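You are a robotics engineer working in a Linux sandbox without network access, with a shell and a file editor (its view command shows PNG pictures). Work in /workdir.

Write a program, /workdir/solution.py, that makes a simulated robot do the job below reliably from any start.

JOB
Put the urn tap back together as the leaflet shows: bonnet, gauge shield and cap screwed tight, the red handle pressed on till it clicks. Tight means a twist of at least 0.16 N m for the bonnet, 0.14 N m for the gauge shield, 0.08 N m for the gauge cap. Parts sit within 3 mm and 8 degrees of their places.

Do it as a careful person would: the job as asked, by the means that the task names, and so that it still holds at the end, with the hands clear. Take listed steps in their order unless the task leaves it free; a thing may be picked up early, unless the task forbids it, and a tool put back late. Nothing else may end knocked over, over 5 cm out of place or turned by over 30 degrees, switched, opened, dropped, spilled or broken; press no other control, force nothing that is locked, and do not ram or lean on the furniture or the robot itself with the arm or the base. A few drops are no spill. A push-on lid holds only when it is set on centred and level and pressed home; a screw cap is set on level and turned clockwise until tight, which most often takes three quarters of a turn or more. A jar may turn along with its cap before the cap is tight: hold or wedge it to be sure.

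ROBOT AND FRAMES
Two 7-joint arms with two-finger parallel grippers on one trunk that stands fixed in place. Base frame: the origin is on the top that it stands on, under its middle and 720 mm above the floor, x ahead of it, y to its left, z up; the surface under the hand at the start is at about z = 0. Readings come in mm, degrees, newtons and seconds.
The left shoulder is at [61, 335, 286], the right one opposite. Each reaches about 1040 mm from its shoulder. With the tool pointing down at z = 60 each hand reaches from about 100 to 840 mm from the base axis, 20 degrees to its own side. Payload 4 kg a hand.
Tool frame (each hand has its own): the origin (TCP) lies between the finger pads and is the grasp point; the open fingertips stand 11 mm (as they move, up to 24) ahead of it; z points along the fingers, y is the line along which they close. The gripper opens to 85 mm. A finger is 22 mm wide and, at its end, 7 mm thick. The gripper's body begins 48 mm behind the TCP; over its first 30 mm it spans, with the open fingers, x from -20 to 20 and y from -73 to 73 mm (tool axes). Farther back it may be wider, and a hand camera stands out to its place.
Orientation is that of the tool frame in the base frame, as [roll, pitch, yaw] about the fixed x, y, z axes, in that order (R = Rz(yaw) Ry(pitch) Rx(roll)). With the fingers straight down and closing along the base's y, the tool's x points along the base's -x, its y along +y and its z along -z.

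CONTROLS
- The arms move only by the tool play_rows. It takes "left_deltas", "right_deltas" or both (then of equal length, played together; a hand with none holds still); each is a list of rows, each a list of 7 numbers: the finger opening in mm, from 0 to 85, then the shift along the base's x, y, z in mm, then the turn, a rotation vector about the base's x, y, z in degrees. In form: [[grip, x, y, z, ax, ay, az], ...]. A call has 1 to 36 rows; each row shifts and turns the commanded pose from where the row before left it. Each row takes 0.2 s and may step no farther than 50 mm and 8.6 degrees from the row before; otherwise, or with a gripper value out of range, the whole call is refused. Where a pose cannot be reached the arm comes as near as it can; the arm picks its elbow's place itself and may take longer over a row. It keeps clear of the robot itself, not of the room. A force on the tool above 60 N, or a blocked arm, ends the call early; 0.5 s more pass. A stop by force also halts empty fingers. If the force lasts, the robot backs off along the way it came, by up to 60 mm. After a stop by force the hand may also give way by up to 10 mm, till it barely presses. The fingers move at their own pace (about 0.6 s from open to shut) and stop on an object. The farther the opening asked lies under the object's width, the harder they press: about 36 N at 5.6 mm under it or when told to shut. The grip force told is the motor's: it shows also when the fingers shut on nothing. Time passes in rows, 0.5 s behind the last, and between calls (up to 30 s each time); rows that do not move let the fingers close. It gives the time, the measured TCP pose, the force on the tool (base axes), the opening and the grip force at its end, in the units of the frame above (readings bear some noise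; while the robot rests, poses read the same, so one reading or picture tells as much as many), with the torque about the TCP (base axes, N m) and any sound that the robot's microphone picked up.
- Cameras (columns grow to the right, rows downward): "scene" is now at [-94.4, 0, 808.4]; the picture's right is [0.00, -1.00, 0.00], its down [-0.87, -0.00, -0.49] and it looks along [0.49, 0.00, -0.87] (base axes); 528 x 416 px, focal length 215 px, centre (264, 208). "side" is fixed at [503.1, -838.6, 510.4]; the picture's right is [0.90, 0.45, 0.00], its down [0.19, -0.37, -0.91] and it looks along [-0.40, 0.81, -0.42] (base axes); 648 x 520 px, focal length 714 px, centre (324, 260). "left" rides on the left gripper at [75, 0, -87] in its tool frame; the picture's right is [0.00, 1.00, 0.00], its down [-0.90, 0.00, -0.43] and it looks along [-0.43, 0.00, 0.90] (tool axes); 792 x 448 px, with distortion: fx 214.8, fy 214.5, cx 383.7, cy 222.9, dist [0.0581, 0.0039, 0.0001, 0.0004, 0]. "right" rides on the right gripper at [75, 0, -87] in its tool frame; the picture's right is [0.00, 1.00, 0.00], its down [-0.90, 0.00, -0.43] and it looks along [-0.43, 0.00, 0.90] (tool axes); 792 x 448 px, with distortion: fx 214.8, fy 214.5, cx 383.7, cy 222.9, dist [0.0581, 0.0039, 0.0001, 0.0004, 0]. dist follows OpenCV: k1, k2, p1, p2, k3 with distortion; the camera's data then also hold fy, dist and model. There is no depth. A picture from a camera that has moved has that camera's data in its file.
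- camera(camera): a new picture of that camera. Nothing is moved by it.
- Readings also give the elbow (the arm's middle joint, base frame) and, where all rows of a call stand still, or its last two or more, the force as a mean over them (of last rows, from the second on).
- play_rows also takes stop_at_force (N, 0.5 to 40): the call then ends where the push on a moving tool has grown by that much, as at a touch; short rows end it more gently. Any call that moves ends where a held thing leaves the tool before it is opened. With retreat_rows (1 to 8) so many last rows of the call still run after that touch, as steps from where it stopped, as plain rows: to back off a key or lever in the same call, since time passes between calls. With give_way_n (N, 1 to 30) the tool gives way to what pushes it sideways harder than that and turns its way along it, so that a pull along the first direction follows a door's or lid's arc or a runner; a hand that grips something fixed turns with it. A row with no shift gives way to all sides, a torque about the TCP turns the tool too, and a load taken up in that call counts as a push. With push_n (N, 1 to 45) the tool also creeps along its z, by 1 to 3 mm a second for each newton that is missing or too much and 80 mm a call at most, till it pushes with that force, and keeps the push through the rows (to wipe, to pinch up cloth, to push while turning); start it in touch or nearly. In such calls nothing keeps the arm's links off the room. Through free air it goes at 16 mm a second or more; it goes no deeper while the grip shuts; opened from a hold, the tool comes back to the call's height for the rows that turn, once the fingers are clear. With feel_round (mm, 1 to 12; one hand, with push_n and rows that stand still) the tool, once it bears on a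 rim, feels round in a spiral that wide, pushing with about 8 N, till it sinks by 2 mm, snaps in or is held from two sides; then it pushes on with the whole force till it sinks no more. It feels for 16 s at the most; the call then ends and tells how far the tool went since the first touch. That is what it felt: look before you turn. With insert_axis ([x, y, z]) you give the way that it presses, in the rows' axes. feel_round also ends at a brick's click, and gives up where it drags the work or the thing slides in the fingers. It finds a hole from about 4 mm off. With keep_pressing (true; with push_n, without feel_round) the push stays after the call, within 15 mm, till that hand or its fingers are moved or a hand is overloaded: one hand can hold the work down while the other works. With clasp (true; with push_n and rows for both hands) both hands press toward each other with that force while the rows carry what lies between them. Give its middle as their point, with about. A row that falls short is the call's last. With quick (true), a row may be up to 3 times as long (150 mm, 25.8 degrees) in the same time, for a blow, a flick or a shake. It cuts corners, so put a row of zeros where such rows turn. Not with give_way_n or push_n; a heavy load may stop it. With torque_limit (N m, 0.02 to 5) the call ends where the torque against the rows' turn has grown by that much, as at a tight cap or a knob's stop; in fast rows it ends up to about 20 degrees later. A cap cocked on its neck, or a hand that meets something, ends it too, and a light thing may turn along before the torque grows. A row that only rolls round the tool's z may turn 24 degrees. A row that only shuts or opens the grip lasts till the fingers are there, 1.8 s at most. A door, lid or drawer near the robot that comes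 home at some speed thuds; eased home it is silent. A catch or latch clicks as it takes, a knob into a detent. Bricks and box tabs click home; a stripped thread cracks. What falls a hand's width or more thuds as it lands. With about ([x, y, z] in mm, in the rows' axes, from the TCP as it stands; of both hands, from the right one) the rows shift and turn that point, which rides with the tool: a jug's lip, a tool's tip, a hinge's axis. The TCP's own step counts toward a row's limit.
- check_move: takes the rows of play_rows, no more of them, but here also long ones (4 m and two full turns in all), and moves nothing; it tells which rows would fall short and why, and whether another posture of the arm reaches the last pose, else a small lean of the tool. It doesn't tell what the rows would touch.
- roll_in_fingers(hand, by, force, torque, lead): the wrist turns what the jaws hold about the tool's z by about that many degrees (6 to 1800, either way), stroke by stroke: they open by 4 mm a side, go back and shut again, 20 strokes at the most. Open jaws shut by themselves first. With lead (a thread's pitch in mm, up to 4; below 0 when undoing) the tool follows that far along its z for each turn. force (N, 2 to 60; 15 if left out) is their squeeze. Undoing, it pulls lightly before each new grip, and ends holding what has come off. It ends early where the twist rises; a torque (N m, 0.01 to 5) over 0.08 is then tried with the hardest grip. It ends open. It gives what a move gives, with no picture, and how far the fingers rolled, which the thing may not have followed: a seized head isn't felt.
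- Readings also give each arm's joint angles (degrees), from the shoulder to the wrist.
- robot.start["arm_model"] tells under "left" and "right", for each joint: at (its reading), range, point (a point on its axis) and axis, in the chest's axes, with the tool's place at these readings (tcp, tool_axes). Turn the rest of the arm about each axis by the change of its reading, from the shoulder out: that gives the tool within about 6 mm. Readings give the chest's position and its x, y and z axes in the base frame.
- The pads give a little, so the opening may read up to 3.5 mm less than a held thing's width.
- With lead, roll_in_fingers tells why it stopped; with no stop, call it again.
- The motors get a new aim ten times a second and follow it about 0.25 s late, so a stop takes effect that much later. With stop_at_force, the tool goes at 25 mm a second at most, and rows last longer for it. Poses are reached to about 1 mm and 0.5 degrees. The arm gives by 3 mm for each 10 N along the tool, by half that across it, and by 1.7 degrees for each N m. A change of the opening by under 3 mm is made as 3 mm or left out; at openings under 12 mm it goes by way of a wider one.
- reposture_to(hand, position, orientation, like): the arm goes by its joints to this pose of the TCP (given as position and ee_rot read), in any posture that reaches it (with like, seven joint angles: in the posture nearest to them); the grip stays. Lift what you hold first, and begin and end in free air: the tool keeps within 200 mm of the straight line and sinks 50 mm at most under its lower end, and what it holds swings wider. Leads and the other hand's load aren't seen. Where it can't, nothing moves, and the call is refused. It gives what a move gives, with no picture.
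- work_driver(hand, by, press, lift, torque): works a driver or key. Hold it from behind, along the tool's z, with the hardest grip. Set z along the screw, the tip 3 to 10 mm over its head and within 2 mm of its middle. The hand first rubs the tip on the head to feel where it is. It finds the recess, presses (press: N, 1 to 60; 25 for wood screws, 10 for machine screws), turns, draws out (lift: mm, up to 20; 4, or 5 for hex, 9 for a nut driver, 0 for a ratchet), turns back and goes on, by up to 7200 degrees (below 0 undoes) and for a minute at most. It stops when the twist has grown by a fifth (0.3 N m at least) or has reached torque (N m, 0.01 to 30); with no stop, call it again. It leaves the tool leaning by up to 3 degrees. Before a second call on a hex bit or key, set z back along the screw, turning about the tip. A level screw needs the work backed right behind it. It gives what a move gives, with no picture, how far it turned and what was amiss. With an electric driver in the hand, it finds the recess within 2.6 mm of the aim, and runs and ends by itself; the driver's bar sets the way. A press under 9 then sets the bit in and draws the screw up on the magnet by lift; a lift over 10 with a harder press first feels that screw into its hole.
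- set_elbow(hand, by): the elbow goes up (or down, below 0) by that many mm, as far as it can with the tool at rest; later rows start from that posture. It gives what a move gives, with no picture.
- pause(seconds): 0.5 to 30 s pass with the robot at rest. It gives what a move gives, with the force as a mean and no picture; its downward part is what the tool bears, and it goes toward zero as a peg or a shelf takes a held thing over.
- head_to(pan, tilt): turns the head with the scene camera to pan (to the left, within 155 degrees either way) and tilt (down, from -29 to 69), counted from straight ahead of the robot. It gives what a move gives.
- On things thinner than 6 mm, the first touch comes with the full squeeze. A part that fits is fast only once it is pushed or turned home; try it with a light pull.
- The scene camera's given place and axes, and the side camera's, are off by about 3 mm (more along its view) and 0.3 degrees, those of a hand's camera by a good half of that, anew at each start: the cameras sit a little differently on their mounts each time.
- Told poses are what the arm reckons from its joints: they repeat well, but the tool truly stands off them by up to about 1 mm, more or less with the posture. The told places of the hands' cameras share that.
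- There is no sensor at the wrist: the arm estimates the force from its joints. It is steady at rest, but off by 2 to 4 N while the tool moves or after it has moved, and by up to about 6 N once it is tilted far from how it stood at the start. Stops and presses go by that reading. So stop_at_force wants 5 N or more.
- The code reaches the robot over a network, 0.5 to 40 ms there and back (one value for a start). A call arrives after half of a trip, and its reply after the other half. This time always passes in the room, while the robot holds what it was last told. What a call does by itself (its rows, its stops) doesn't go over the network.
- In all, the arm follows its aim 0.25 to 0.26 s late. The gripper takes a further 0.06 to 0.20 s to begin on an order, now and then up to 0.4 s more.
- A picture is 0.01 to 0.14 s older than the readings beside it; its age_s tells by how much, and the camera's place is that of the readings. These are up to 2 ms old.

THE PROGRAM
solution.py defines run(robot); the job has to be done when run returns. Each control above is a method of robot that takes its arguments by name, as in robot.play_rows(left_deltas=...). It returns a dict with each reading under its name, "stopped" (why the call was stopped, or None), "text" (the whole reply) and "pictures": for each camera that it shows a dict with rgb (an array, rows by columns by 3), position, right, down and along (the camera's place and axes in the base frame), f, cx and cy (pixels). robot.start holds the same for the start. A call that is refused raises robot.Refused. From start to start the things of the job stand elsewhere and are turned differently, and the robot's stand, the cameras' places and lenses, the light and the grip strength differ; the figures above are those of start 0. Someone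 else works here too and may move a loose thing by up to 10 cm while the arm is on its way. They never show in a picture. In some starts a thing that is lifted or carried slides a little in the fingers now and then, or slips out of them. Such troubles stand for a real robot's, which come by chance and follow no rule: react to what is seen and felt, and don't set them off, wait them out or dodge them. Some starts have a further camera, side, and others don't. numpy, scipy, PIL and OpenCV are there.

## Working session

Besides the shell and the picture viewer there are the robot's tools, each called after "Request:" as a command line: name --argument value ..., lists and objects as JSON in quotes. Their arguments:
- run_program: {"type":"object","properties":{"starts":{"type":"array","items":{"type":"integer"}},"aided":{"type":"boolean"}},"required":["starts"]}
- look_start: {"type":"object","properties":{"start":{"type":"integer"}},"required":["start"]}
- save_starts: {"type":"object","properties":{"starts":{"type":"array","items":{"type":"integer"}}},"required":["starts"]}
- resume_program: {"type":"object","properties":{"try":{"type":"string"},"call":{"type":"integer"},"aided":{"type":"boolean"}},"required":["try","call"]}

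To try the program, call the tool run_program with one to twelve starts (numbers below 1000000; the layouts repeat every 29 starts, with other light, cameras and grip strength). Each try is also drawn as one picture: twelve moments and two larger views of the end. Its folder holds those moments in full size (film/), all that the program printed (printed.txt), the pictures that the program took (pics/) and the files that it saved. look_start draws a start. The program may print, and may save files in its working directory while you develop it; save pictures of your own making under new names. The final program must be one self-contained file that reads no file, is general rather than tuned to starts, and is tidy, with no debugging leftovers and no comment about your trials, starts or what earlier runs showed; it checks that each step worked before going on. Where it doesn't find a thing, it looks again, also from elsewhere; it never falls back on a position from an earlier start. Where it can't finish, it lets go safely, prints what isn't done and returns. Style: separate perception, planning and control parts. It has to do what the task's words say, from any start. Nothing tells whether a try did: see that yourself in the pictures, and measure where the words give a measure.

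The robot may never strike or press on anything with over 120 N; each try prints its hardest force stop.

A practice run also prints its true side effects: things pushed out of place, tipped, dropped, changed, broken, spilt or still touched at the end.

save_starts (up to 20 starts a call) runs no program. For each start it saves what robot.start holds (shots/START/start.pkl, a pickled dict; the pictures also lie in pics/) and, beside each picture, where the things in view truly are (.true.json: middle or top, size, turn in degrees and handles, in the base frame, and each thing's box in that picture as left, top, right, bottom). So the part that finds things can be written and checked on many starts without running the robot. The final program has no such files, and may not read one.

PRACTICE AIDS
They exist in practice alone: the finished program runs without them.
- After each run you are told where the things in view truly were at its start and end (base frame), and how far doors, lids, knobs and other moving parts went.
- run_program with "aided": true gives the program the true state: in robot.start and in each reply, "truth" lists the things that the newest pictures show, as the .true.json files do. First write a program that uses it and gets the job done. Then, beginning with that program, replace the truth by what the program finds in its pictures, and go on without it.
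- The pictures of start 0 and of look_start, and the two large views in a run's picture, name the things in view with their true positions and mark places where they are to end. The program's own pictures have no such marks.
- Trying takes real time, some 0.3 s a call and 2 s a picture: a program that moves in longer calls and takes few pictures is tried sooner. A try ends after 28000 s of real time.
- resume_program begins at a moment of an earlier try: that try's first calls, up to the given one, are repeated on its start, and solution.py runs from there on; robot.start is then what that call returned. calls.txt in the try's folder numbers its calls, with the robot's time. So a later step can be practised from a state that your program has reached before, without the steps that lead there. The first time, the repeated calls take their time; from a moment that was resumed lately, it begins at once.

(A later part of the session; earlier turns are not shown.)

```bash
cd /workdir && ls && wc -l src/*.py && cat src/a_geometry.py src/b_shapes.py src/c_models.py
```

```text
dev.py
e1.py
e10.py
e11.py
e12.py
e2.py
e3.py
e4.py
e5.py
e6.py
e7.py
e8.py
e9.py
explib.py
gripcal.pkl
k.py
mk.sh
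mkexp.py
o1.txt
o2.txt
pics
runs
sheet.py
shots
show.py
solution.py
src
start0
surv.py
t1.py
t10.py
t11.py
t12.py
t13.py
t14.py
t15.py
t16.py
t17.py
t18.py
t19.py
t2.py
t20.py
t21.py
t22.py
t3.py
t4.py
t5.py
t6.py
t7.py
t8.py
t9.py
tab.py
tab2.py
tapfit.pkl
v
  117 src/a_geometry.py
  147 src/b_shapes.py
  175 src/c_models.py
  103 src/d_view.py
   93 src/e_fit.py
   82 src/f_colour.py
  261 src/g_find.py
  106 src/h_kin.py
  186 src/i_plan.py
  161 src/m_arm.py
  242 src/p_job.py
 1673 total
"""Reassemble the urn tap with a two-armed robot, in the order of its leaflet.

Lengths are in mm, angles in degrees, places in the robot's base frame unless said otherwise.
Sections: geometry and models, perception, planning, control, the job.
"""
from copy import copy
from dataclasses import dataclass, field
from itertools import islice, product
from types import SimpleNamespace

import cv2
import numpy as np
from scipy import ndimage
from scipy.spatial.transform import Rotation

# ======================================================================================
# Geometry
# ======================================================================================

HANDS = ("left", "right")
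X, Y, Z = np.eye(3)
LEVEL = X + Y


def unit(v):
    v = np.asarray(v, float)
    return v / np.maximum(np.linalg.norm(v, axis=-1, keepdims=True), 1e-12)


def turn(axis, degrees):
    """Rotation matrix about an axis."""
    return Rotation.from_rotvec(unit(axis) * np.radians(degrees)).as_matrix()


def heading(degrees):
    """Level unit vector."""
    return np.array([np.cos(np.radians(degrees)), np.sin(np.radians(degrees)), 0.0])


def bearing(v):
    return np.degrees(np.arctan2(v[1], v[0]))


def wrap(degrees, period=360.0):
    return (degrees + period / 2) % period - period / 2


def level_distance(a, b):
    return np.linalg.norm((a - b) * LEVEL, axis=-1)


def angle_between(a, b):
    return np.degrees(np.arccos(np.clip(unit(a) @ unit(b), -1, 1)))


def swing(a, b):
    """The shortest rotation that takes direction a to direction b."""
    axis = np.cross(a, b)
    if np.linalg.norm(axis) < 1e-9:
        axis = np.cross(a, X if abs(a[0]) < 0.9 else Y)
    return turn(axis, angle_between(a, b))


@dataclass(frozen=True)
class Pose:
    """A frame: origin p, and axes as the columns of R."""
    p: np.ndarray
    R: np.ndarray = field(default_factory=lambda: np.eye(3))

    def __matmul__(self, other):
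        return Pose(self.p + self.R @ other.p, self.R @ other.R)

    def inverse(self):
        return Pose(-self.R.T @ self.p, self.R.T)

    def apply(self, points):
        return np.asarray(points, float) @ self.R.T + self.p

    def local(self, points):
        return (np.asarray(points, float) - self.p) @ self.R

    def shifted(self, by):
        return Pose(self.p + by, self.R)

    def turned(self, R, about=None):
        about = self.p if about is None else about
        return Pose(about + R @ (self.p - about), R @ self.R)

    def toward(self, other, share):
        """The pose that far along the straight way to another."""
        spin = Rotation.from_matrix(other.R @ self.R.T).as_rotvec()
        return Pose(self.p + share * (other.p - self.p), Rotation.from_rotvec(share * spin).as_matrix() @ self.R)

    def gap(self, other):
        """Distance and angle to another pose."""
        return np.linalg.norm(other.p - self.p), np.degrees(Rotation.from_matrix(other.R @ self.R.T).magnitude())

    def at_height(self, z):
        return Pose(self.p * LEVEL + z * Z, self.R)

    def backed(self, by):
        """The pose drawn back along its own z."""
        return self.shifted(-by * self.axis)

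    @property
    def axis(self):
        return self.R[:, 2]


def at(x=0.0, y=0.0, z=0.0, R=np.eye(3)):
    return Pose(np.array([x, y, z], float), R)


def tool_down(yaw):
    """Tool axes with the fingers straight down and the hand's camera on the side that yaw names."""
    return np.column_stack([heading(yaw), heading(yaw - 90), -Z])


# ======================================================================================
# Shapes
# ======================================================================================


def line_samples(a, b, spacing):
    """Points along a straight edge, with their tangents."""
    a, b = np.asarray(a, float), np.asarray(b, float)
    n = max(int(np.linalg.norm(b - a) / spacing), 1)
    return a + (np.arange(n)[:, None] + 0.5) / n * (b - a), np.tile(unit(b - a), (n, 1))


def ring_samples(radius, height, spacing):
    """Points round a circle about z, with their tangents."""
    a = np.linspace(0, 2 * np.pi, max(int(2 * np.pi * radius / spacing), 12), endpoint=False)
    return (np.column_stack([radius * np.cos(a), radius * np.sin(a), np.full(len(a), height)]),
            np.column_stack([-np.sin(a), np.cos(a), 0 * a]))


def joined(samples):
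    return tuple(np.concatenate(column) for column in zip(*samples))


def box_distance(beyond):
    """Distance from a box, given how far points lie beyond it in each direction; below 0 inside."""
    return np.linalg.norm(np.maximum(beyond, 0), axis=-1) + np.minimum(beyond.max(-1), 0)


class Lathe:
    """A body turned about z. Outline and bore are lists of (height, radius), from below."""

    def __init__(self, outline, bore=(), rings=None, sides=True):
        self.outline = np.array(outline, float)
        self.bore = np.array(bore, float).reshape(-1, 2)
        ends = self.outline[[0, -1], 0]
        self.rings = rings or list(outline) + [(h, r) for h, r in bore if h in ends]
        self.sides = sides

    def radius(self, height):
        return np.interp(height, *self.outline.T, left=-1, right=-1)

    def inside(self, points):
        r, h = np.hypot(points[..., 0], points[..., 1]), points[..., 2]
        solid = r < self.radius(h)
        return solid & (r > np.interp(h, *self.bore.T, left=-1, right=-1)) if len(self.bore) else solid

    def distance(self, points):
        """From points to the cylinder that encloses it."""
        h = points[..., 2]
        return box_distance(np.stack([np.hypot(points[..., 0], points[..., 1]) - self.outline[:, 1].max(),
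                                      np.maximum(self.outline[0, 0] - h, h - self.outline[-1, 0])], -1))

    def edges(self, eye, spacing):
        """The sharp rings, and the lines where the side turns away from an eye."""
        samples = [ring_samples(r, h, spacing) for h, r in self.rings]
        for (h0, r0), (h1, r1) in zip(self.outline, self.outline[1:]):
            if self.sides and h1 - h0 > spacing:
                cosine = (r0 + (r1 - r0) / (h1 - h0) * (eye[2] - h0)) / max(np.hypot(*eye[:2]), 1e-6)
                for side in (-1, 1) if abs(cosine) < 1 else ():
                    out = heading(bearing(eye) + side * np.degrees(np.arccos(cosine)))
                    samples.append(line_samples(r0 * out + h0 * Z, r1 * out + h1 * Z, spacing))
        return joined(samples)

    def hulls(self):
        """Convex pieces, each as its corner points."""
        around = np.array([heading(a) for a in range(0, 360, 20)])
        return [np.vstack([r0 * around + h0 * Z, r1 * around + h1 * Z])
                for (h0, r0), (h1, r1) in zip(self.outline, self.outline[1:]) if h1 > h0]


class Block:
    """A box from corner low to corner high; its width along x may flare toward the top."""

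    def __init__(self, low, high, flare=0.0):
        self.low, self.high, self.flare = np.array(low, float), np.array(high, float), flare
        self.corners = np.array([[x + side * flare * top, y, z] for side, x in ((-1, low[0]), (1, high[0]))
                                 for y in (low[1], high[1]) for top, z in enumerate((low[2], high[2]))], float)

    def inside(self, points):
        more = self.flare * (points[..., 2:] - self.low[2]) / (self.high[2] - self.low[2]) * X
        return ((points > self.low - more) & (points < self.high + more)).all(-1)

    def distance(self, points):
        return box_distance(np.maximum(self.corners.min(0) - points, points - self.corners.max(0)))

    def skin(self, spacing):
        """Points that cover its faces."""
        grid = np.stack(np.meshgrid(*[np.linspace(a, b, int(np.ceil((b - a) / spacing)) + 1)
                                      for a, b in zip(self.low, self.high)]), -1).reshape(-1, 3)
        return grid[((grid == self.low) | (grid == self.high)).any(1)]

    def edges(self, eye, spacing):
        return joined(line_samples(self.corners[i], self.corners[i | bit], spacing)
                      for i in range(8) for bit in (1, 2, 4) if not i & bit)

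    def hulls(self):
        return [self.corners]


class Shape:
    """A thing made of pieces, each with its pose. Plain pieces hide edges but show none."""

    def __init__(self, *pieces, plain=(), spacing=1.2):
        def posed(group):
            return [piece if isinstance(piece, tuple) else (piece, at()) for piece in group]
        self.drawn, self.spacing, self.filters = posed(pieces), spacing, []
        self.pieces = self.drawn + posed(plain)
        self.hulls = [pose.apply(hull) for piece, pose in self.pieces for hull in piece.hulls()]
        self.corners = np.vstack(self.hulls)

    def inside(self, points):
        return np.any([piece.inside(pose.local(points)) for piece, pose in self.pieces], axis=0)

    def distance(self, points):
        return np.min([piece.distance(pose.local(points)) for piece, pose in self.pieces], axis=0)

    def placed(self, pose):
        """Its convex pieces when it has this pose."""
        return [pose.apply(hull) for hull in self.hulls]

    def hides(self, points, eye):
        """Whether the thing stands between points and an eye."""
        steps = np.concatenate([np.arange(0.7, 12, 1.2), np.arange(12, 130, 2.5)])
        return self.inside(points[:, None] + unit(eye - points)[:, None] * steps[:, None]).any(1)

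    def only(self, wanted):
        """The same shape, showing only the edge points for which wanted(points, eye) holds."""
        shape = copy(self)
        shape.filters = self.filters + [wanted]
        return shape

    def behind(self, other, pose):
        """The same shape, less the edges that another one hides, whose pose is given in this one's frame."""
        return self.only(lambda points, eye: ~other.hides(pose.local(points), pose.local(eye)))

    def edges(self, eye):
        """Points and tangents of the edges that an eye sees."""
        samples = []
        for piece, pose in self.drawn:
            points, tangents = piece.edges(pose.local(eye), self.spacing)
            samples.append((pose.apply(points), tangents @ pose.R.T))
        points, tangents = joined(samples)
        for wanted in self.filters + [lambda points, eye: ~self.hides(points, eye)]:
            kept = wanted(points, eye)
            points, tangents = points[kept], tangents[kept]
        return points, tangents


# ======================================================================================
# Models of the tap, its parts and the robot
# ======================================================================================


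def ring(radius, low, high, bore=None):
    """An upright cylinder of which only the top face gives sharp edges."""
    return Lathe([(low, radius), (high, radius)], [(high - 26, bore), (high, bore)] if bore else (),
                 rings=[(high, r) for r in (radius, bore) if r], sides=False)


@dataclass
class Kind:
    """What is known of a thing beforehand. Its frame has the origin in the middle of its underside."""
    label: str
    shape: Shape
    colour: str
    grip: float = 0.0  # the fingertips' height on it when it is taken from straight above
    waist: float = 0.0  # the height at which it is taken in any other way
    squeeze: float = 0.0  # the opening to ask for
    dip: float = 0.0  # how far its axis slopes when it lies
    two_ended: bool = False  # either end may be up
    level: float = 99.0  # its colour is looked for no higher than this

    def __post_init__(self):
        corners = self.shape.corners
        self.height = corners[:, 2].max()
        self.middle = self.height / 2 * Z
        self.round = all(isinstance(piece, Lathe) for piece, _ in self.shape.pieces)
        self.long = np.ptp(corners, axis=0).max() > 45

    @property
    def girth(self):
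        return 2 * float(self.shape.pieces[0][0].radius(self.waist))

    @property
    def width(self):
        """Across it where it is taken from straight above."""
        return self.girth if self.round else 2 * self.shape.pieces[1][0].high[1]

    def resting(self, tilt, place=(0, 0), yaw=0.0):
        """Its pose on the table, upright (0), lying (90) or upside down (180), with its middle over a place."""
        R = turn(Z, yaw) @ turn(Y, tilt + self.dip * (tilt == 90)) @ turn(Z, 90 * (tilt == 90))
        return Pose(np.array([*(place[:2] - (R @ self.middle)[:2]), -(self.shape.corners @ R[2]).min()]), R)


WIDE_RIM, NARROW_RIM, NARROW_X = 72.0, 90.0, 67.9  # the tap's frame stands under its wide socket, x along the pipe

TAP = Kind("tap body", Shape(
    Block([-33.9, -33.4, 0], [135, 33.4, 6.5]), Block([106.5, -19.5, 7], [117.3, 19.5, 71.5]),
    ring(15.3, 40, WIDE_RIM, 12.1), (ring(11.9, 40, NARROW_RIM, 8.1), at(NARROW_X)),
    *[(ring(4.7, 6, 12), at(x, y)) for x in (-24.1, 126.8) for y in (-25, 25)],
    plain=[(Lathe([(0, 11), (105, 11)]), at(z=48, R=turn(Y, 90))), Block([96, -16, 32], [106, 16, 64]),
           Lathe([(18, 8), (40, 8)])], spacing=2.0), "navy", level=6)
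BLOCK = Kind("draining block", Shape(Block([-50, -20, 0], [50, 20, 18]), (ring(4.2, 6, 18), at(-25)),
                                     (ring(7.5, 6, 18), at(25)), spacing=2.0), "white")
TUBE_IN_BLOCK = at(25, 0, 4)

PARTS = dict(
    bonnet=Kind("bonnet", Shape(Lathe(
        [(0, 20.2), (23, 20.3), (41.5, 14)], [(0, 16.5), (14, 16.5), (28, 4.6), (41.5, 4.6)],
        rings=[(0, 20.2), (0, 16.5), (41.5, 14), (41.5, 4.6)])), "black", grip=8, waist=14, squeeze=30),
    cap=Kind("gauge cap", Shape(Lathe(
        [(0, 15.7), (13.5, 15.7), (15, 14.2)], [(0, 12.8), (11, 12.8)], rings=[(0, 15.7), (0, 12.8), (15, 14.2)])),
        "yellow", grip=3, waist=9),
    cup=Kind("seat cup", Shape(Lathe([(0, 8.5), (3, 10.6), (22, 10.6)], [(6, 5.2), (22, 5.2)])),
             "blue", grip=14, waist=16, squeeze=16),
    handle=Kind("tap handle", Shape(Lathe([(0, 10), (16.2, 10)], [(0, 5), (12, 5)]),
                                    Block([-6.9, -4.7, 16.2], [6.9, 4.7, 49.4], 3.7)), "red", grip=20, waist=12, dip=8.7),
    seal=Kind("gauge seal", Shape(Lathe([(0, 7), (8, 7)], [(0, 3), (8, 3)]), spacing=0.8),
              "orange", grip=4, waist=6, squeeze=8, two_ended=True),
    stem=Kind("valve stem", Shape(Lathe(
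        [(0, 3.1), (2, 4), (14, 4), (14, 7.9), (17.3, 7.9), (17.3, 4), (50.7, 4), (52.5, 3.1)],
        rings=[(0, 3.1), (14, 7.9), (17.3, 7.9), (17.3, 4), (52.3, 3.3)])), "green", grip=30, waist=38, dip=6.7, level=12),
    tube=Kind("sight tube", Shape(Lathe([(0, 7), (100, 7)], [(0, 5.3), (100, 5.3)])),
              "glass", grip=76, waist=85, squeeze=10, two_ended=True),
    shield=Kind("gauge shield", Shape(Lathe(
        [(0, 15.8), (14, 15.8), (14, 11.8), (96, 11.8)], [(0, 12.5), (14, 12.5), (14, 8.5), (96, 8.5)])),
        "metal", grip=76, waist=81, dip=2.8),
    spring=Kind("valve spring", Shape(Lathe([(0, 7.2), (16, 7.2)], [(0, 5.3), (16, 5.3)])),
                "metal", grip=4, waist=10, squeeze=8, two_ended=True),
)


@dataclass(frozen=True)
class Step:
    """One picture of the leaflet: a part, its place along the pipe, and the heights of its underside on its way in."""
    part: str
    x: float
    meets: float  # where it first has to fit into or over something
    rests: float  # where it is let go, or its thread begins
    home: float  # where it ends
    over: str = ""  # the part that it has to fit first; otherwise that is the socket
    centred: float = 0.0  # where it has to be over the socket's middle, if that differs
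    torque: float = 0.0  # the twist that it is screwed down with, N m
    clicks: bool = False

    @property
    def clears(self):
        """The height of what stands in its place before it."""
        return step_of(self.over).home + PARTS[self.over].height if self.over else self.meets


STEPS = (Step("cup", 0, WIDE_RIM, 58.5, 57.5),
         Step("stem", 0, 79.5, 66, 65.5, over="cup"),
         Step("spring", 0, 118, 85, 83, over="stem"),
         Step("bonnet", 0, 80.5, 69.5, 64.3, over="stem", centred=73, torque=0.3),
         Step("handle", 0, 118, 109, 106, over="stem", clicks=True),
         Step("seal", NARROW_X, NARROW_RIM, 86.3, 66),
         Step("tube", NARROW_X, NARROW_RIM, 74.3, 74),
         Step("shield", NARROW_X, 160, 88, 82, over="tube", centred=94, torque=0.3),
         Step("cap", NARROW_X, 178, 177, 172, over="shield", torque=0.2))


def step_of(name):
    return next(step for step in STEPS if step.part == name)


MAST = Shape(Lathe([(0, 50), (45, 50)]), Lathe([(45, 38), (85, 38)]), Block([-105, -27, 85], [77, 27, 105]),
             (Lathe([(0, 18), (660, 18)]), at(z=105, R=turn(Y, -14))))
ARM_FOOT = Shape(Lathe([(0, 48), (290, 48)]))

CAMERA_OFFSET, PAD_HALF = 75.0, 11.0  # along the tool's x
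HAND_BODY = np.vstack(
    [block.skin(14) for block in (Block([20, -17, -116], [99, 17, -78]), Block([-64, -25, -119], [-38, 25, -76]),
                                  Block([-45, -48, -174], [79, 48, -141]))]
    + [ring_samples(44 if z > -170 else 54, z, 22)[0] for z in range(-95, -370, -22)])
FINGER_EDGES = np.array([
    [[10.32, 48.62, 8.04], [9.83, 42.35, 8.48]], [[8.15, 42.65, 10.84], [-4.46, 42.65, 11.04]],
    [[-11.2, 42.65, 5.08], [-11.26, 42.65, -23.98]], [[10.17, 49.48, 2.24], [11.1, 48.51, 7.34]],
    [[6.67, 55.95, -21.04], [6.93, 55.62, -5.07]], [[16.74, 33.31, -62.78], [16.71, 40.26, -54.6]],
    [[9.62, 14.66, -48.32], [9.47, 7.72, -48.25]], [[9.65, 6.94, -48.6], [9.55, 0.95, -50.16]],
    [[6.19, 66.94, -32.74], [6.69, 60.49, -30.93]], [[-12.43, 62.28, -39.45], [-12.41, 60.82, -50.65]],
    [[7.62, 22.65, -53.93], [7.76, 20.14, -51.74]], [[7.53, 19.47, -51.19], [7.52, 16.09, -49.72]],
    [[11.52, 72.04, -56.12], [11.49, 74.04, -40.6]]])


def fingertips(opening):
    """How far the fingertips stand ahead of the TCP."""
    return np.sqrt(57.5 ** 2 - (37 - (85.4 - opening) / 2) ** 2) - 33


def finger_blocks(opening):
    """Pads, knuckles and links of both fingers, in the tool frame."""
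    tip, y = fingertips(opening), opening / 2
    one = [([-PAD_HALF, y, tip - 8], [PAD_HALF, y + 8, tip]), ([-PAD_HALF, y, tip - 38], [PAD_HALF, y + 13, tip - 8]),
           ([-20, y, tip - 58], [20, y + 32, tip - 38]), ([-20, 0, -95], [20, max(y + 32, 64), tip - 58])]
    return [Block(low, high) for low, high in one] + [
        Block([low[0], -high[1], low[2]], [high[0], -low[1], high[2]]) for low, high in one]


def hand_points(opening, load=None):
    """Points all over a hand and what it holds, in the tool frame."""
    points = [HAND_BODY] + [block.skin(8 if block.high[0] < 20 else 14) for block in finger_blocks(opening)]
    if load:
        points.append(load.pose.apply(load.kind.shape.corners[::2]))
    return np.vstack(points)


@dataclass
class Load:
    """A part in a hand: its pose in the tool frame, and the pictures that show it there."""
    name: str
    pose: Pose
    views: list = field(default_factory=list)

    @property
    def kind(self):
        return PARTS[self.name]


class Trouble(Exception):
    """Something did not go as planned."""
```

```bash
cd /workdir && cat src/d_view.py src/e_fit.py src/f_colour.py
```

```text
# ======================================================================================
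# Perception
# ======================================================================================


class View:
    """A picture with the pinhole camera that took it."""

    def __init__(self, picture, pose=None):
        self.rgb = np.asarray(picture["rgb"], np.uint8)
        self.pose = pose or self.told_pose(picture)
        self.focal = np.array([picture["f"], picture.get("fy", picture["f"])], float)
        self.centre = np.array([picture["cx"], picture["cy"]], float) - 0.5
        self.dist = np.array(picture.get("dist", np.zeros(5)), float)
        self.cache = {}
        self.covered = np.zeros(self.rgb.shape[:2], np.uint8)

    @staticmethod
    def told_pose(picture):
        axes = np.column_stack([picture["right"], picture["down"], picture["along"]])
        return Pose(np.array(picture["position"], float), Rotation.from_matrix(axes).as_matrix())

    def project(self, points):
        """Pixels of points; those behind the camera or far off its axis land outside the picture."""
        c = self.pose.local(points)
        x, y = np.moveaxis(np.clip(c[..., :2] / np.maximum(c[..., 2:], 1e-3), -4, 4), -1, 0)
        k1, k2, p1, p2, k3 = self.dist
        r2 = x * x + y * y
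        grow = 1 + r2 * (k1 + r2 * (k2 + r2 * k3))
        bent = np.stack([x * grow + 2 * p1 * x * y + p2 * (r2 + 2 * x * x),
                         y * grow + 2 * p2 * x * y + p1 * (r2 + 2 * y * y)], -1)
        return np.where(c[..., 2:] > 1, bent * self.focal + self.centre, -1e3)

    def rays(self, pixels):
        matrix = np.array([[self.focal[0], 0, self.centre[0]], [0, self.focal[1], self.centre[1]], [0, 0, 1]])
        flat = cv2.undistortPointsIter(np.asarray(pixels, float).reshape(-1, 1, 2), matrix, self.dist, None, None,
                                       (cv2.TERM_CRITERIA_COUNT, 30, 0))[:, 0]
        return unit(np.column_stack([flat, np.ones(len(flat))]) @ self.pose.R.T)

    def on_level(self, pixels, z):
        """Where the rays of pixels meet the level z."""
        rays = self.rays(pixels)
        return self.pose.p + rays * (z - self.pose.p[2]) / np.minimum(rays[:, 2:], -1e-3)

    def sees(self, pixels, border=3):
        return ((pixels > border) & (pixels < np.array(self.rgb.shape[1::-1]) - 1 - border)).all(-1)

    def draw(self, mask, hulls):
        """Fill the outlines of convex pieces into a mask."""
        for hull in hulls:
            pixels = self.project(hull)
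            pixels = pixels[pixels[:, 0] > -999]
            if len(pixels) > 2:
                cv2.fillConvexPoly(mask, cv2.convexHull(np.round(pixels * 8).astype(np.int32)), 1, shift=3)
        return mask

    def cover(self, hulls):
        """The same view, less what these convex pieces stand in front of."""
        view = copy(self)
        view.covered = self.covered | cv2.dilate(self.draw(np.zeros_like(self.covered), hulls), np.ones((5, 5)))
        return view

    def seen_from(self, pose):
        """The whole picture, with the camera's pose given in another frame."""
        view = copy(self)
        view.pose, view.covered = pose, np.zeros_like(self.covered)
        return view

    def shows(self, points):
        pixels = self.project(points)
        inside = self.sees(pixels)
        column, row = np.moveaxis(np.round(pixels * inside[..., None]).astype(int), -1, 0)
        return inside & (self.covered[row, column] == 0)

    def normals(self, points, tangents):
        """Pixels of edge points, and the edges' normals in the picture."""
        pixels = self.project(points)
        along = unit(self.project(points + 0.2 * tangents) - pixels)
        return pixels, along[:, ::-1] * [1, -1]

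    def steepness(self, pixels, normals):
        """How fast the colour changes across edges at pixels (any shape that ends in points by 2)."""
        if "slopes" not in self.cache:
            smooth = cv2.GaussianBlur(self.rgb.astype(np.float32), (0, 0), 0.6)
            self.cache["slopes"] = [cv2.Scharr(smooth, cv2.CV_32F, *order) / 32 for order in ((1, 0), (0, 1))]
        grid = pixels.reshape(-1, len(normals), 2).astype(np.float32)
        dx, dy = (cv2.remap(slope, grid, None, cv2.INTER_CUBIC) for slope in self.cache["slopes"])
        across = np.linalg.norm(dx * normals[:, :1] + dy * normals[:, 1:], axis=-1)
        along = np.linalg.norm(dx * normals[:, 1:] - dy * normals[:, :1], axis=-1)
        return np.maximum(across - 0.5 * along, 0).reshape(pixels.shape[:-1])

    def nearest_edges(self, pixels, normals, reach):
        """How far along its normal the picture's edge lies from each pixel, and how clear it is (0 to 1)."""
        steps = np.arange(-reach - 0.25, reach + 0.3, 0.25)
        steep = self.steepness(pixels + steps[:, None, None] * normals, normals)
        before, here, after = steep[:-2], steep[1:-1], steep[2:]
        peaks = np.where((here >= before) & (here > after), here, 0)
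        best = (np.sqrt(peaks) * np.exp(-0.5 * (steps[1:-1, None] / reach) ** 2)).argmax(0), np.arange(len(pixels))
        bend = np.maximum(2 * here[best] - before[best] - after[best], 1e-6)
        offsets = steps[1:-1][best[0]] + 0.125 * np.clip((after[best] - before[best]) / bend, -1, 1)
        return offsets, np.clip((peaks[best] - 3) / 12, 0, 1)


@dataclass
class Match:
    """A fitted pose, and how well the pictures bear it out."""
    pose: Pose
    score: float = 0.0  # the share of the shape's edges that are seen
    edges: int = 0  # how many edge points were looked for
    colour: float = 0.0  # the share of its silhouette that has its colour
    footprint: float = 0.0  # how well its patch on the table's map stands out

    @property
    def convincing(self):
        return self.score > 0.27 and self.colour > 0.25


def fit(shape, guess, views, spread, pivot=np.zeros(3), axes=np.eye(3), reaches=(4, 3, 2, 1.5, 1.2, 1.2)):
    """Move a shape until its edges lie on those in the pictures.

    spread tells how far the guess may be off: three shifts along axes, and three turns about them at the shape's pivot.
    """
    centre, state = guess.apply(pivot), np.zeros(6)
    spread = np.maximum(np.array(spread, float), 1e-3)
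    pose, score = guess, 0.0
    for reach in reaches:
        slopes, offsets, clarity = [], [], []
        for view in views:
            points, tangents = shape.edges(pose.local(view.pose.p))
            wanted = view.shows(pose.apply(points))
            if wanted.sum() < 6:
                continue
            points = pose.apply(points[wanted])
            pixels, normals = view.normals(points, tangents[wanted] @ pose.R.T)
            offset, clear = view.nearest_edges(pixels, normals, reach)
            push = np.column_stack([((view.project(points + 0.1 * a) - pixels) * normals).sum(1) / 0.1 for a in axes.T])
            lever = np.radians((points - pose.apply(pivot)) @ axes)
            slopes.append(np.hstack([push, np.cross(lever, push)]))
            offsets.append(offset)
            clarity.append(clear)
        if not slopes:
            return Match(guess)
        slopes, offsets, clarity = np.vstack(slopes), np.concatenate(offsets), np.concatenate(clarity)
        step, noise = np.zeros(6), 0.25 ** 2 * max(len(offsets) / 25, 1)
        for _ in range(4):
            weights = clarity / (1 + ((offsets - slopes @ step) / max(reach / 3, 0.4)) ** 2) ** 2 / noise
            step = np.linalg.solve(slopes.T @ (slopes * weights[:, None]) + np.diag(spread ** -2),
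                                   slopes.T @ (weights * offsets) - state / spread ** 2)
        state += step
        spin = Rotation.from_rotvec(np.radians(axes @ state[3:])).as_matrix()
        pose = guess.turned(spin, centre).shifted(axes @ state[:3])
        score = np.mean((abs(offsets - slopes @ step) < 0.7) * np.minimum(2 * clarity, 1))
    return Match(pose, score, len(offsets))


def shift_search(shape, guesses, views, shifts):
    """The guess, with one of the shifts added, whose edges lie best on those in the pictures."""
    best, found = -1.0, guesses[0]
    for guess in guesses:
        total, count = np.zeros(len(shifts)), 1e-9
        for view in views:
            points, tangents = shape.edges(guess.local(view.pose.p))
            wanted = np.flatnonzero(view.shows(guess.apply(points)))
            if len(wanted) < 6:
                continue
            wanted = wanted[::len(wanted) // 120 + 1]
            points = guess.apply(points[wanted])
            pixels, normals = view.normals(points, tangents[wanted] @ guess.R.T)
            slopes = np.array([view.project(points + a) - pixels for a in np.eye(3)])
            total += np.sqrt(np.minimum(view.steepness(pixels + np.tensordot(shifts, slopes, 1), normals), 16)).sum(1)
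            count += len(wanted)
        if total.max() / count > best:
            best, found = total.max() / count, guess.shifted(shifts[total.argmax()])
    return found


def level_shifts(reach, step):
    steps = np.arange(-int(reach / step), int(reach / step) + 1) * step
    shifts = np.array([[x, y, 0] for x in steps for y in steps])
    return shifts[np.linalg.norm(shifts, axis=1) <= reach]


def camera_mount(picture, tool):
    """Where a hand's camera sits on its tool, from the outline of the open fingers in its picture."""
    view = View(picture, tool.inverse() @ View.told_pose(picture))
    edges = joined(line_samples(a * side, b * side, np.linalg.norm(b - a) / 8.5)
                   for a, b in FINGER_EDGES for side in ([1, 1, 1], [1, -1, 1]))
    outline = SimpleNamespace(edges=lambda eye: edges)
    shifts = np.mgrid[-5:6, -5:6, -5:6].reshape(3, -1).T
    _, normals = view.normals(*edges)
    sharp = np.minimum(view.steepness(view.project(edges[0] + shifts[:, None]), normals), 20).mean(1)
    match = fit(outline, at(*shifts[sharp.argmax()]), [view], [3, 3, 3, 0.15, 0.15, 0.15], pivot=view.pose.p,
                reaches=(3, 2, 1.5, 1.5))
    return match.pose.inverse() @ view.pose


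def ramp(values, low, high):
    return np.clip((values - low) / (high - low), 0, 1)


def tints(view):
    """Red and blue over green, and lightness, of each pixel: logarithms, counted from those of the green mat."""
    logs = np.log(cv2.GaussianBlur(view.rgb.astype(np.float32), (0, 0), 0.7) + 8)
    tint = np.dstack([logs[..., 0] - logs[..., 1], logs[..., 2] - logs[..., 1], logs[..., 1]])
    sample = tint[::3, ::3].reshape(-1, 3)
    green = -sample[:, :2].mean(1)
    sample = sample[(green > 0.08) & (green < 0.3) & (abs(sample[:, 0] - sample[:, 1]) < 0.35) & (sample[:, 2] > 4.3)]
    if len(sample) < 50:
        return tint - np.float32([-0.12, -0.18, 4.95])
    counts, *bins = np.histogram2d(sample[:, 0], sample[:, 1], 40, [[-0.5, 0.3]] * 2)
    peak = np.unravel_index(ndimage.gaussian_filter(counts, 1).argmax(), counts.shape)
    near = np.hypot(*(sample[:, :2] - [bins[0][peak[0]], bins[1][peak[1]]]).T) < 0.08
    return tint - np.median(sample[near], 0)


def likeness(view, colour):
    """How well each pixel fits a colour, from 0 to 1."""
    if "tints" not in view.cache:
        view.cache["tints"] = tints(view)
    if colour not in view.cache:
        red, blue, light = np.moveaxis(view.cache["tints"], -1, 0)
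        strength, hue = np.hypot(red, blue), np.degrees(np.arctan2(blue, red))
        grey = ramp(np.hypot(red - 0.17, blue - 0.08), 0.22, 0.12) * ramp(strength, 0.06, 0.13)
        if colour in HUES:
            middle, spread, least = HUES[colour]
            like = ramp(abs(wrap(hue - middle)), 1.4 * spread, spread) * ramp(strength, 0.6 * least, least)
        elif colour == "mat":
            like = (strength < 0.09) & (light > -0.7)
        elif colour == "bare":
            wood = (np.hypot(red - 0.36, blue + 0.1) < 0.14) & (abs(light) < 0.6)
            like = np.maximum(likeness(view, "mat"), cv2.morphologyEx(np.uint8(wood), cv2.MORPH_OPEN, np.ones((9, 9))))
        else:
            like = dict(black=grey * ramp(light, -0.25, -0.55), white=grey * ramp(light, -0.05, 0.15),
                        metal=np.maximum(grey * ramp(light, -1.0, -0.5), ramp(light, 0.25, 0.45) * (strength < 0.35)),
                        glass=ramp(light - cv2.medianBlur(np.uint8(np.clip(light * 100 + 128, 0, 255)), 41) / 100 + 1.28,
                                   0.02, 0.08) * (strength < 0.2))[colour]
        view.cache[colour] = np.float32(like)
    return view.cache[colour]


HUES = dict(blue=(140, 14, 0.35), green=(220, 20, 0.35), red=(4, 13, 0.55), orange=(-40, 14, 0.5),
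            yellow=(-70, 11, 0.45), navy=(100, 25, 0.25))  # hue, its spread, least strength


def sampled(view, colour, points):
    """Likeness to a colour where points appear, and whether they do."""
    pixels = view.project(points).astype(np.float32)
    flat = pixels.reshape(-1, pixels.shape[-2], 2)
    shown = cv2.remap(1 - view.covered, flat, None, cv2.INTER_NEAREST).reshape(pixels.shape[:-1]) > 0
    return cv2.remap(likeness(view, colour), flat, None, cv2.INTER_LINEAR).reshape(shown.shape) * shown, shown


CELL = 2.5
GROUND = np.moveaxis(np.mgrid[-130:650:CELL, -620:720:CELL, 0:1], 0, -1)[:, :, 0]


def cell_of(points):
    """Row and column in a map of the table."""
    cells = np.round((np.asarray(points)[..., :2] - GROUND[0, 0, :2]) / CELL).astype(int)
    return tuple(np.moveaxis(np.clip(cells, 0, np.array(GROUND.shape[:2]) - 1), -1, 0))


def colour_map(views, colour, level):
    """A map of the table: how much the views agree that there is this colour at this height."""
    total, weights = 0.0, 1e-9
    for view in views:
        like, shown = sampled(view, colour, GROUND + level * Z)
        weight = shown * (300 / np.linalg.norm(GROUND - view.pose.p, axis=-1)) ** 4
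        total, weights = total + like * weight, weights + weight
    return np.float32(total / weights)


def bare_map(views, level):
    """A map of the table: 1 where some view sees bare table through this height, 0 where none does, a half where unseen."""
    bare, shown = np.any([np.array(sampled(view, "bare", GROUND + level * Z)) > 0.5 for view in views], axis=0)
    return np.float32(np.where(shown, bare, 0.5))
```

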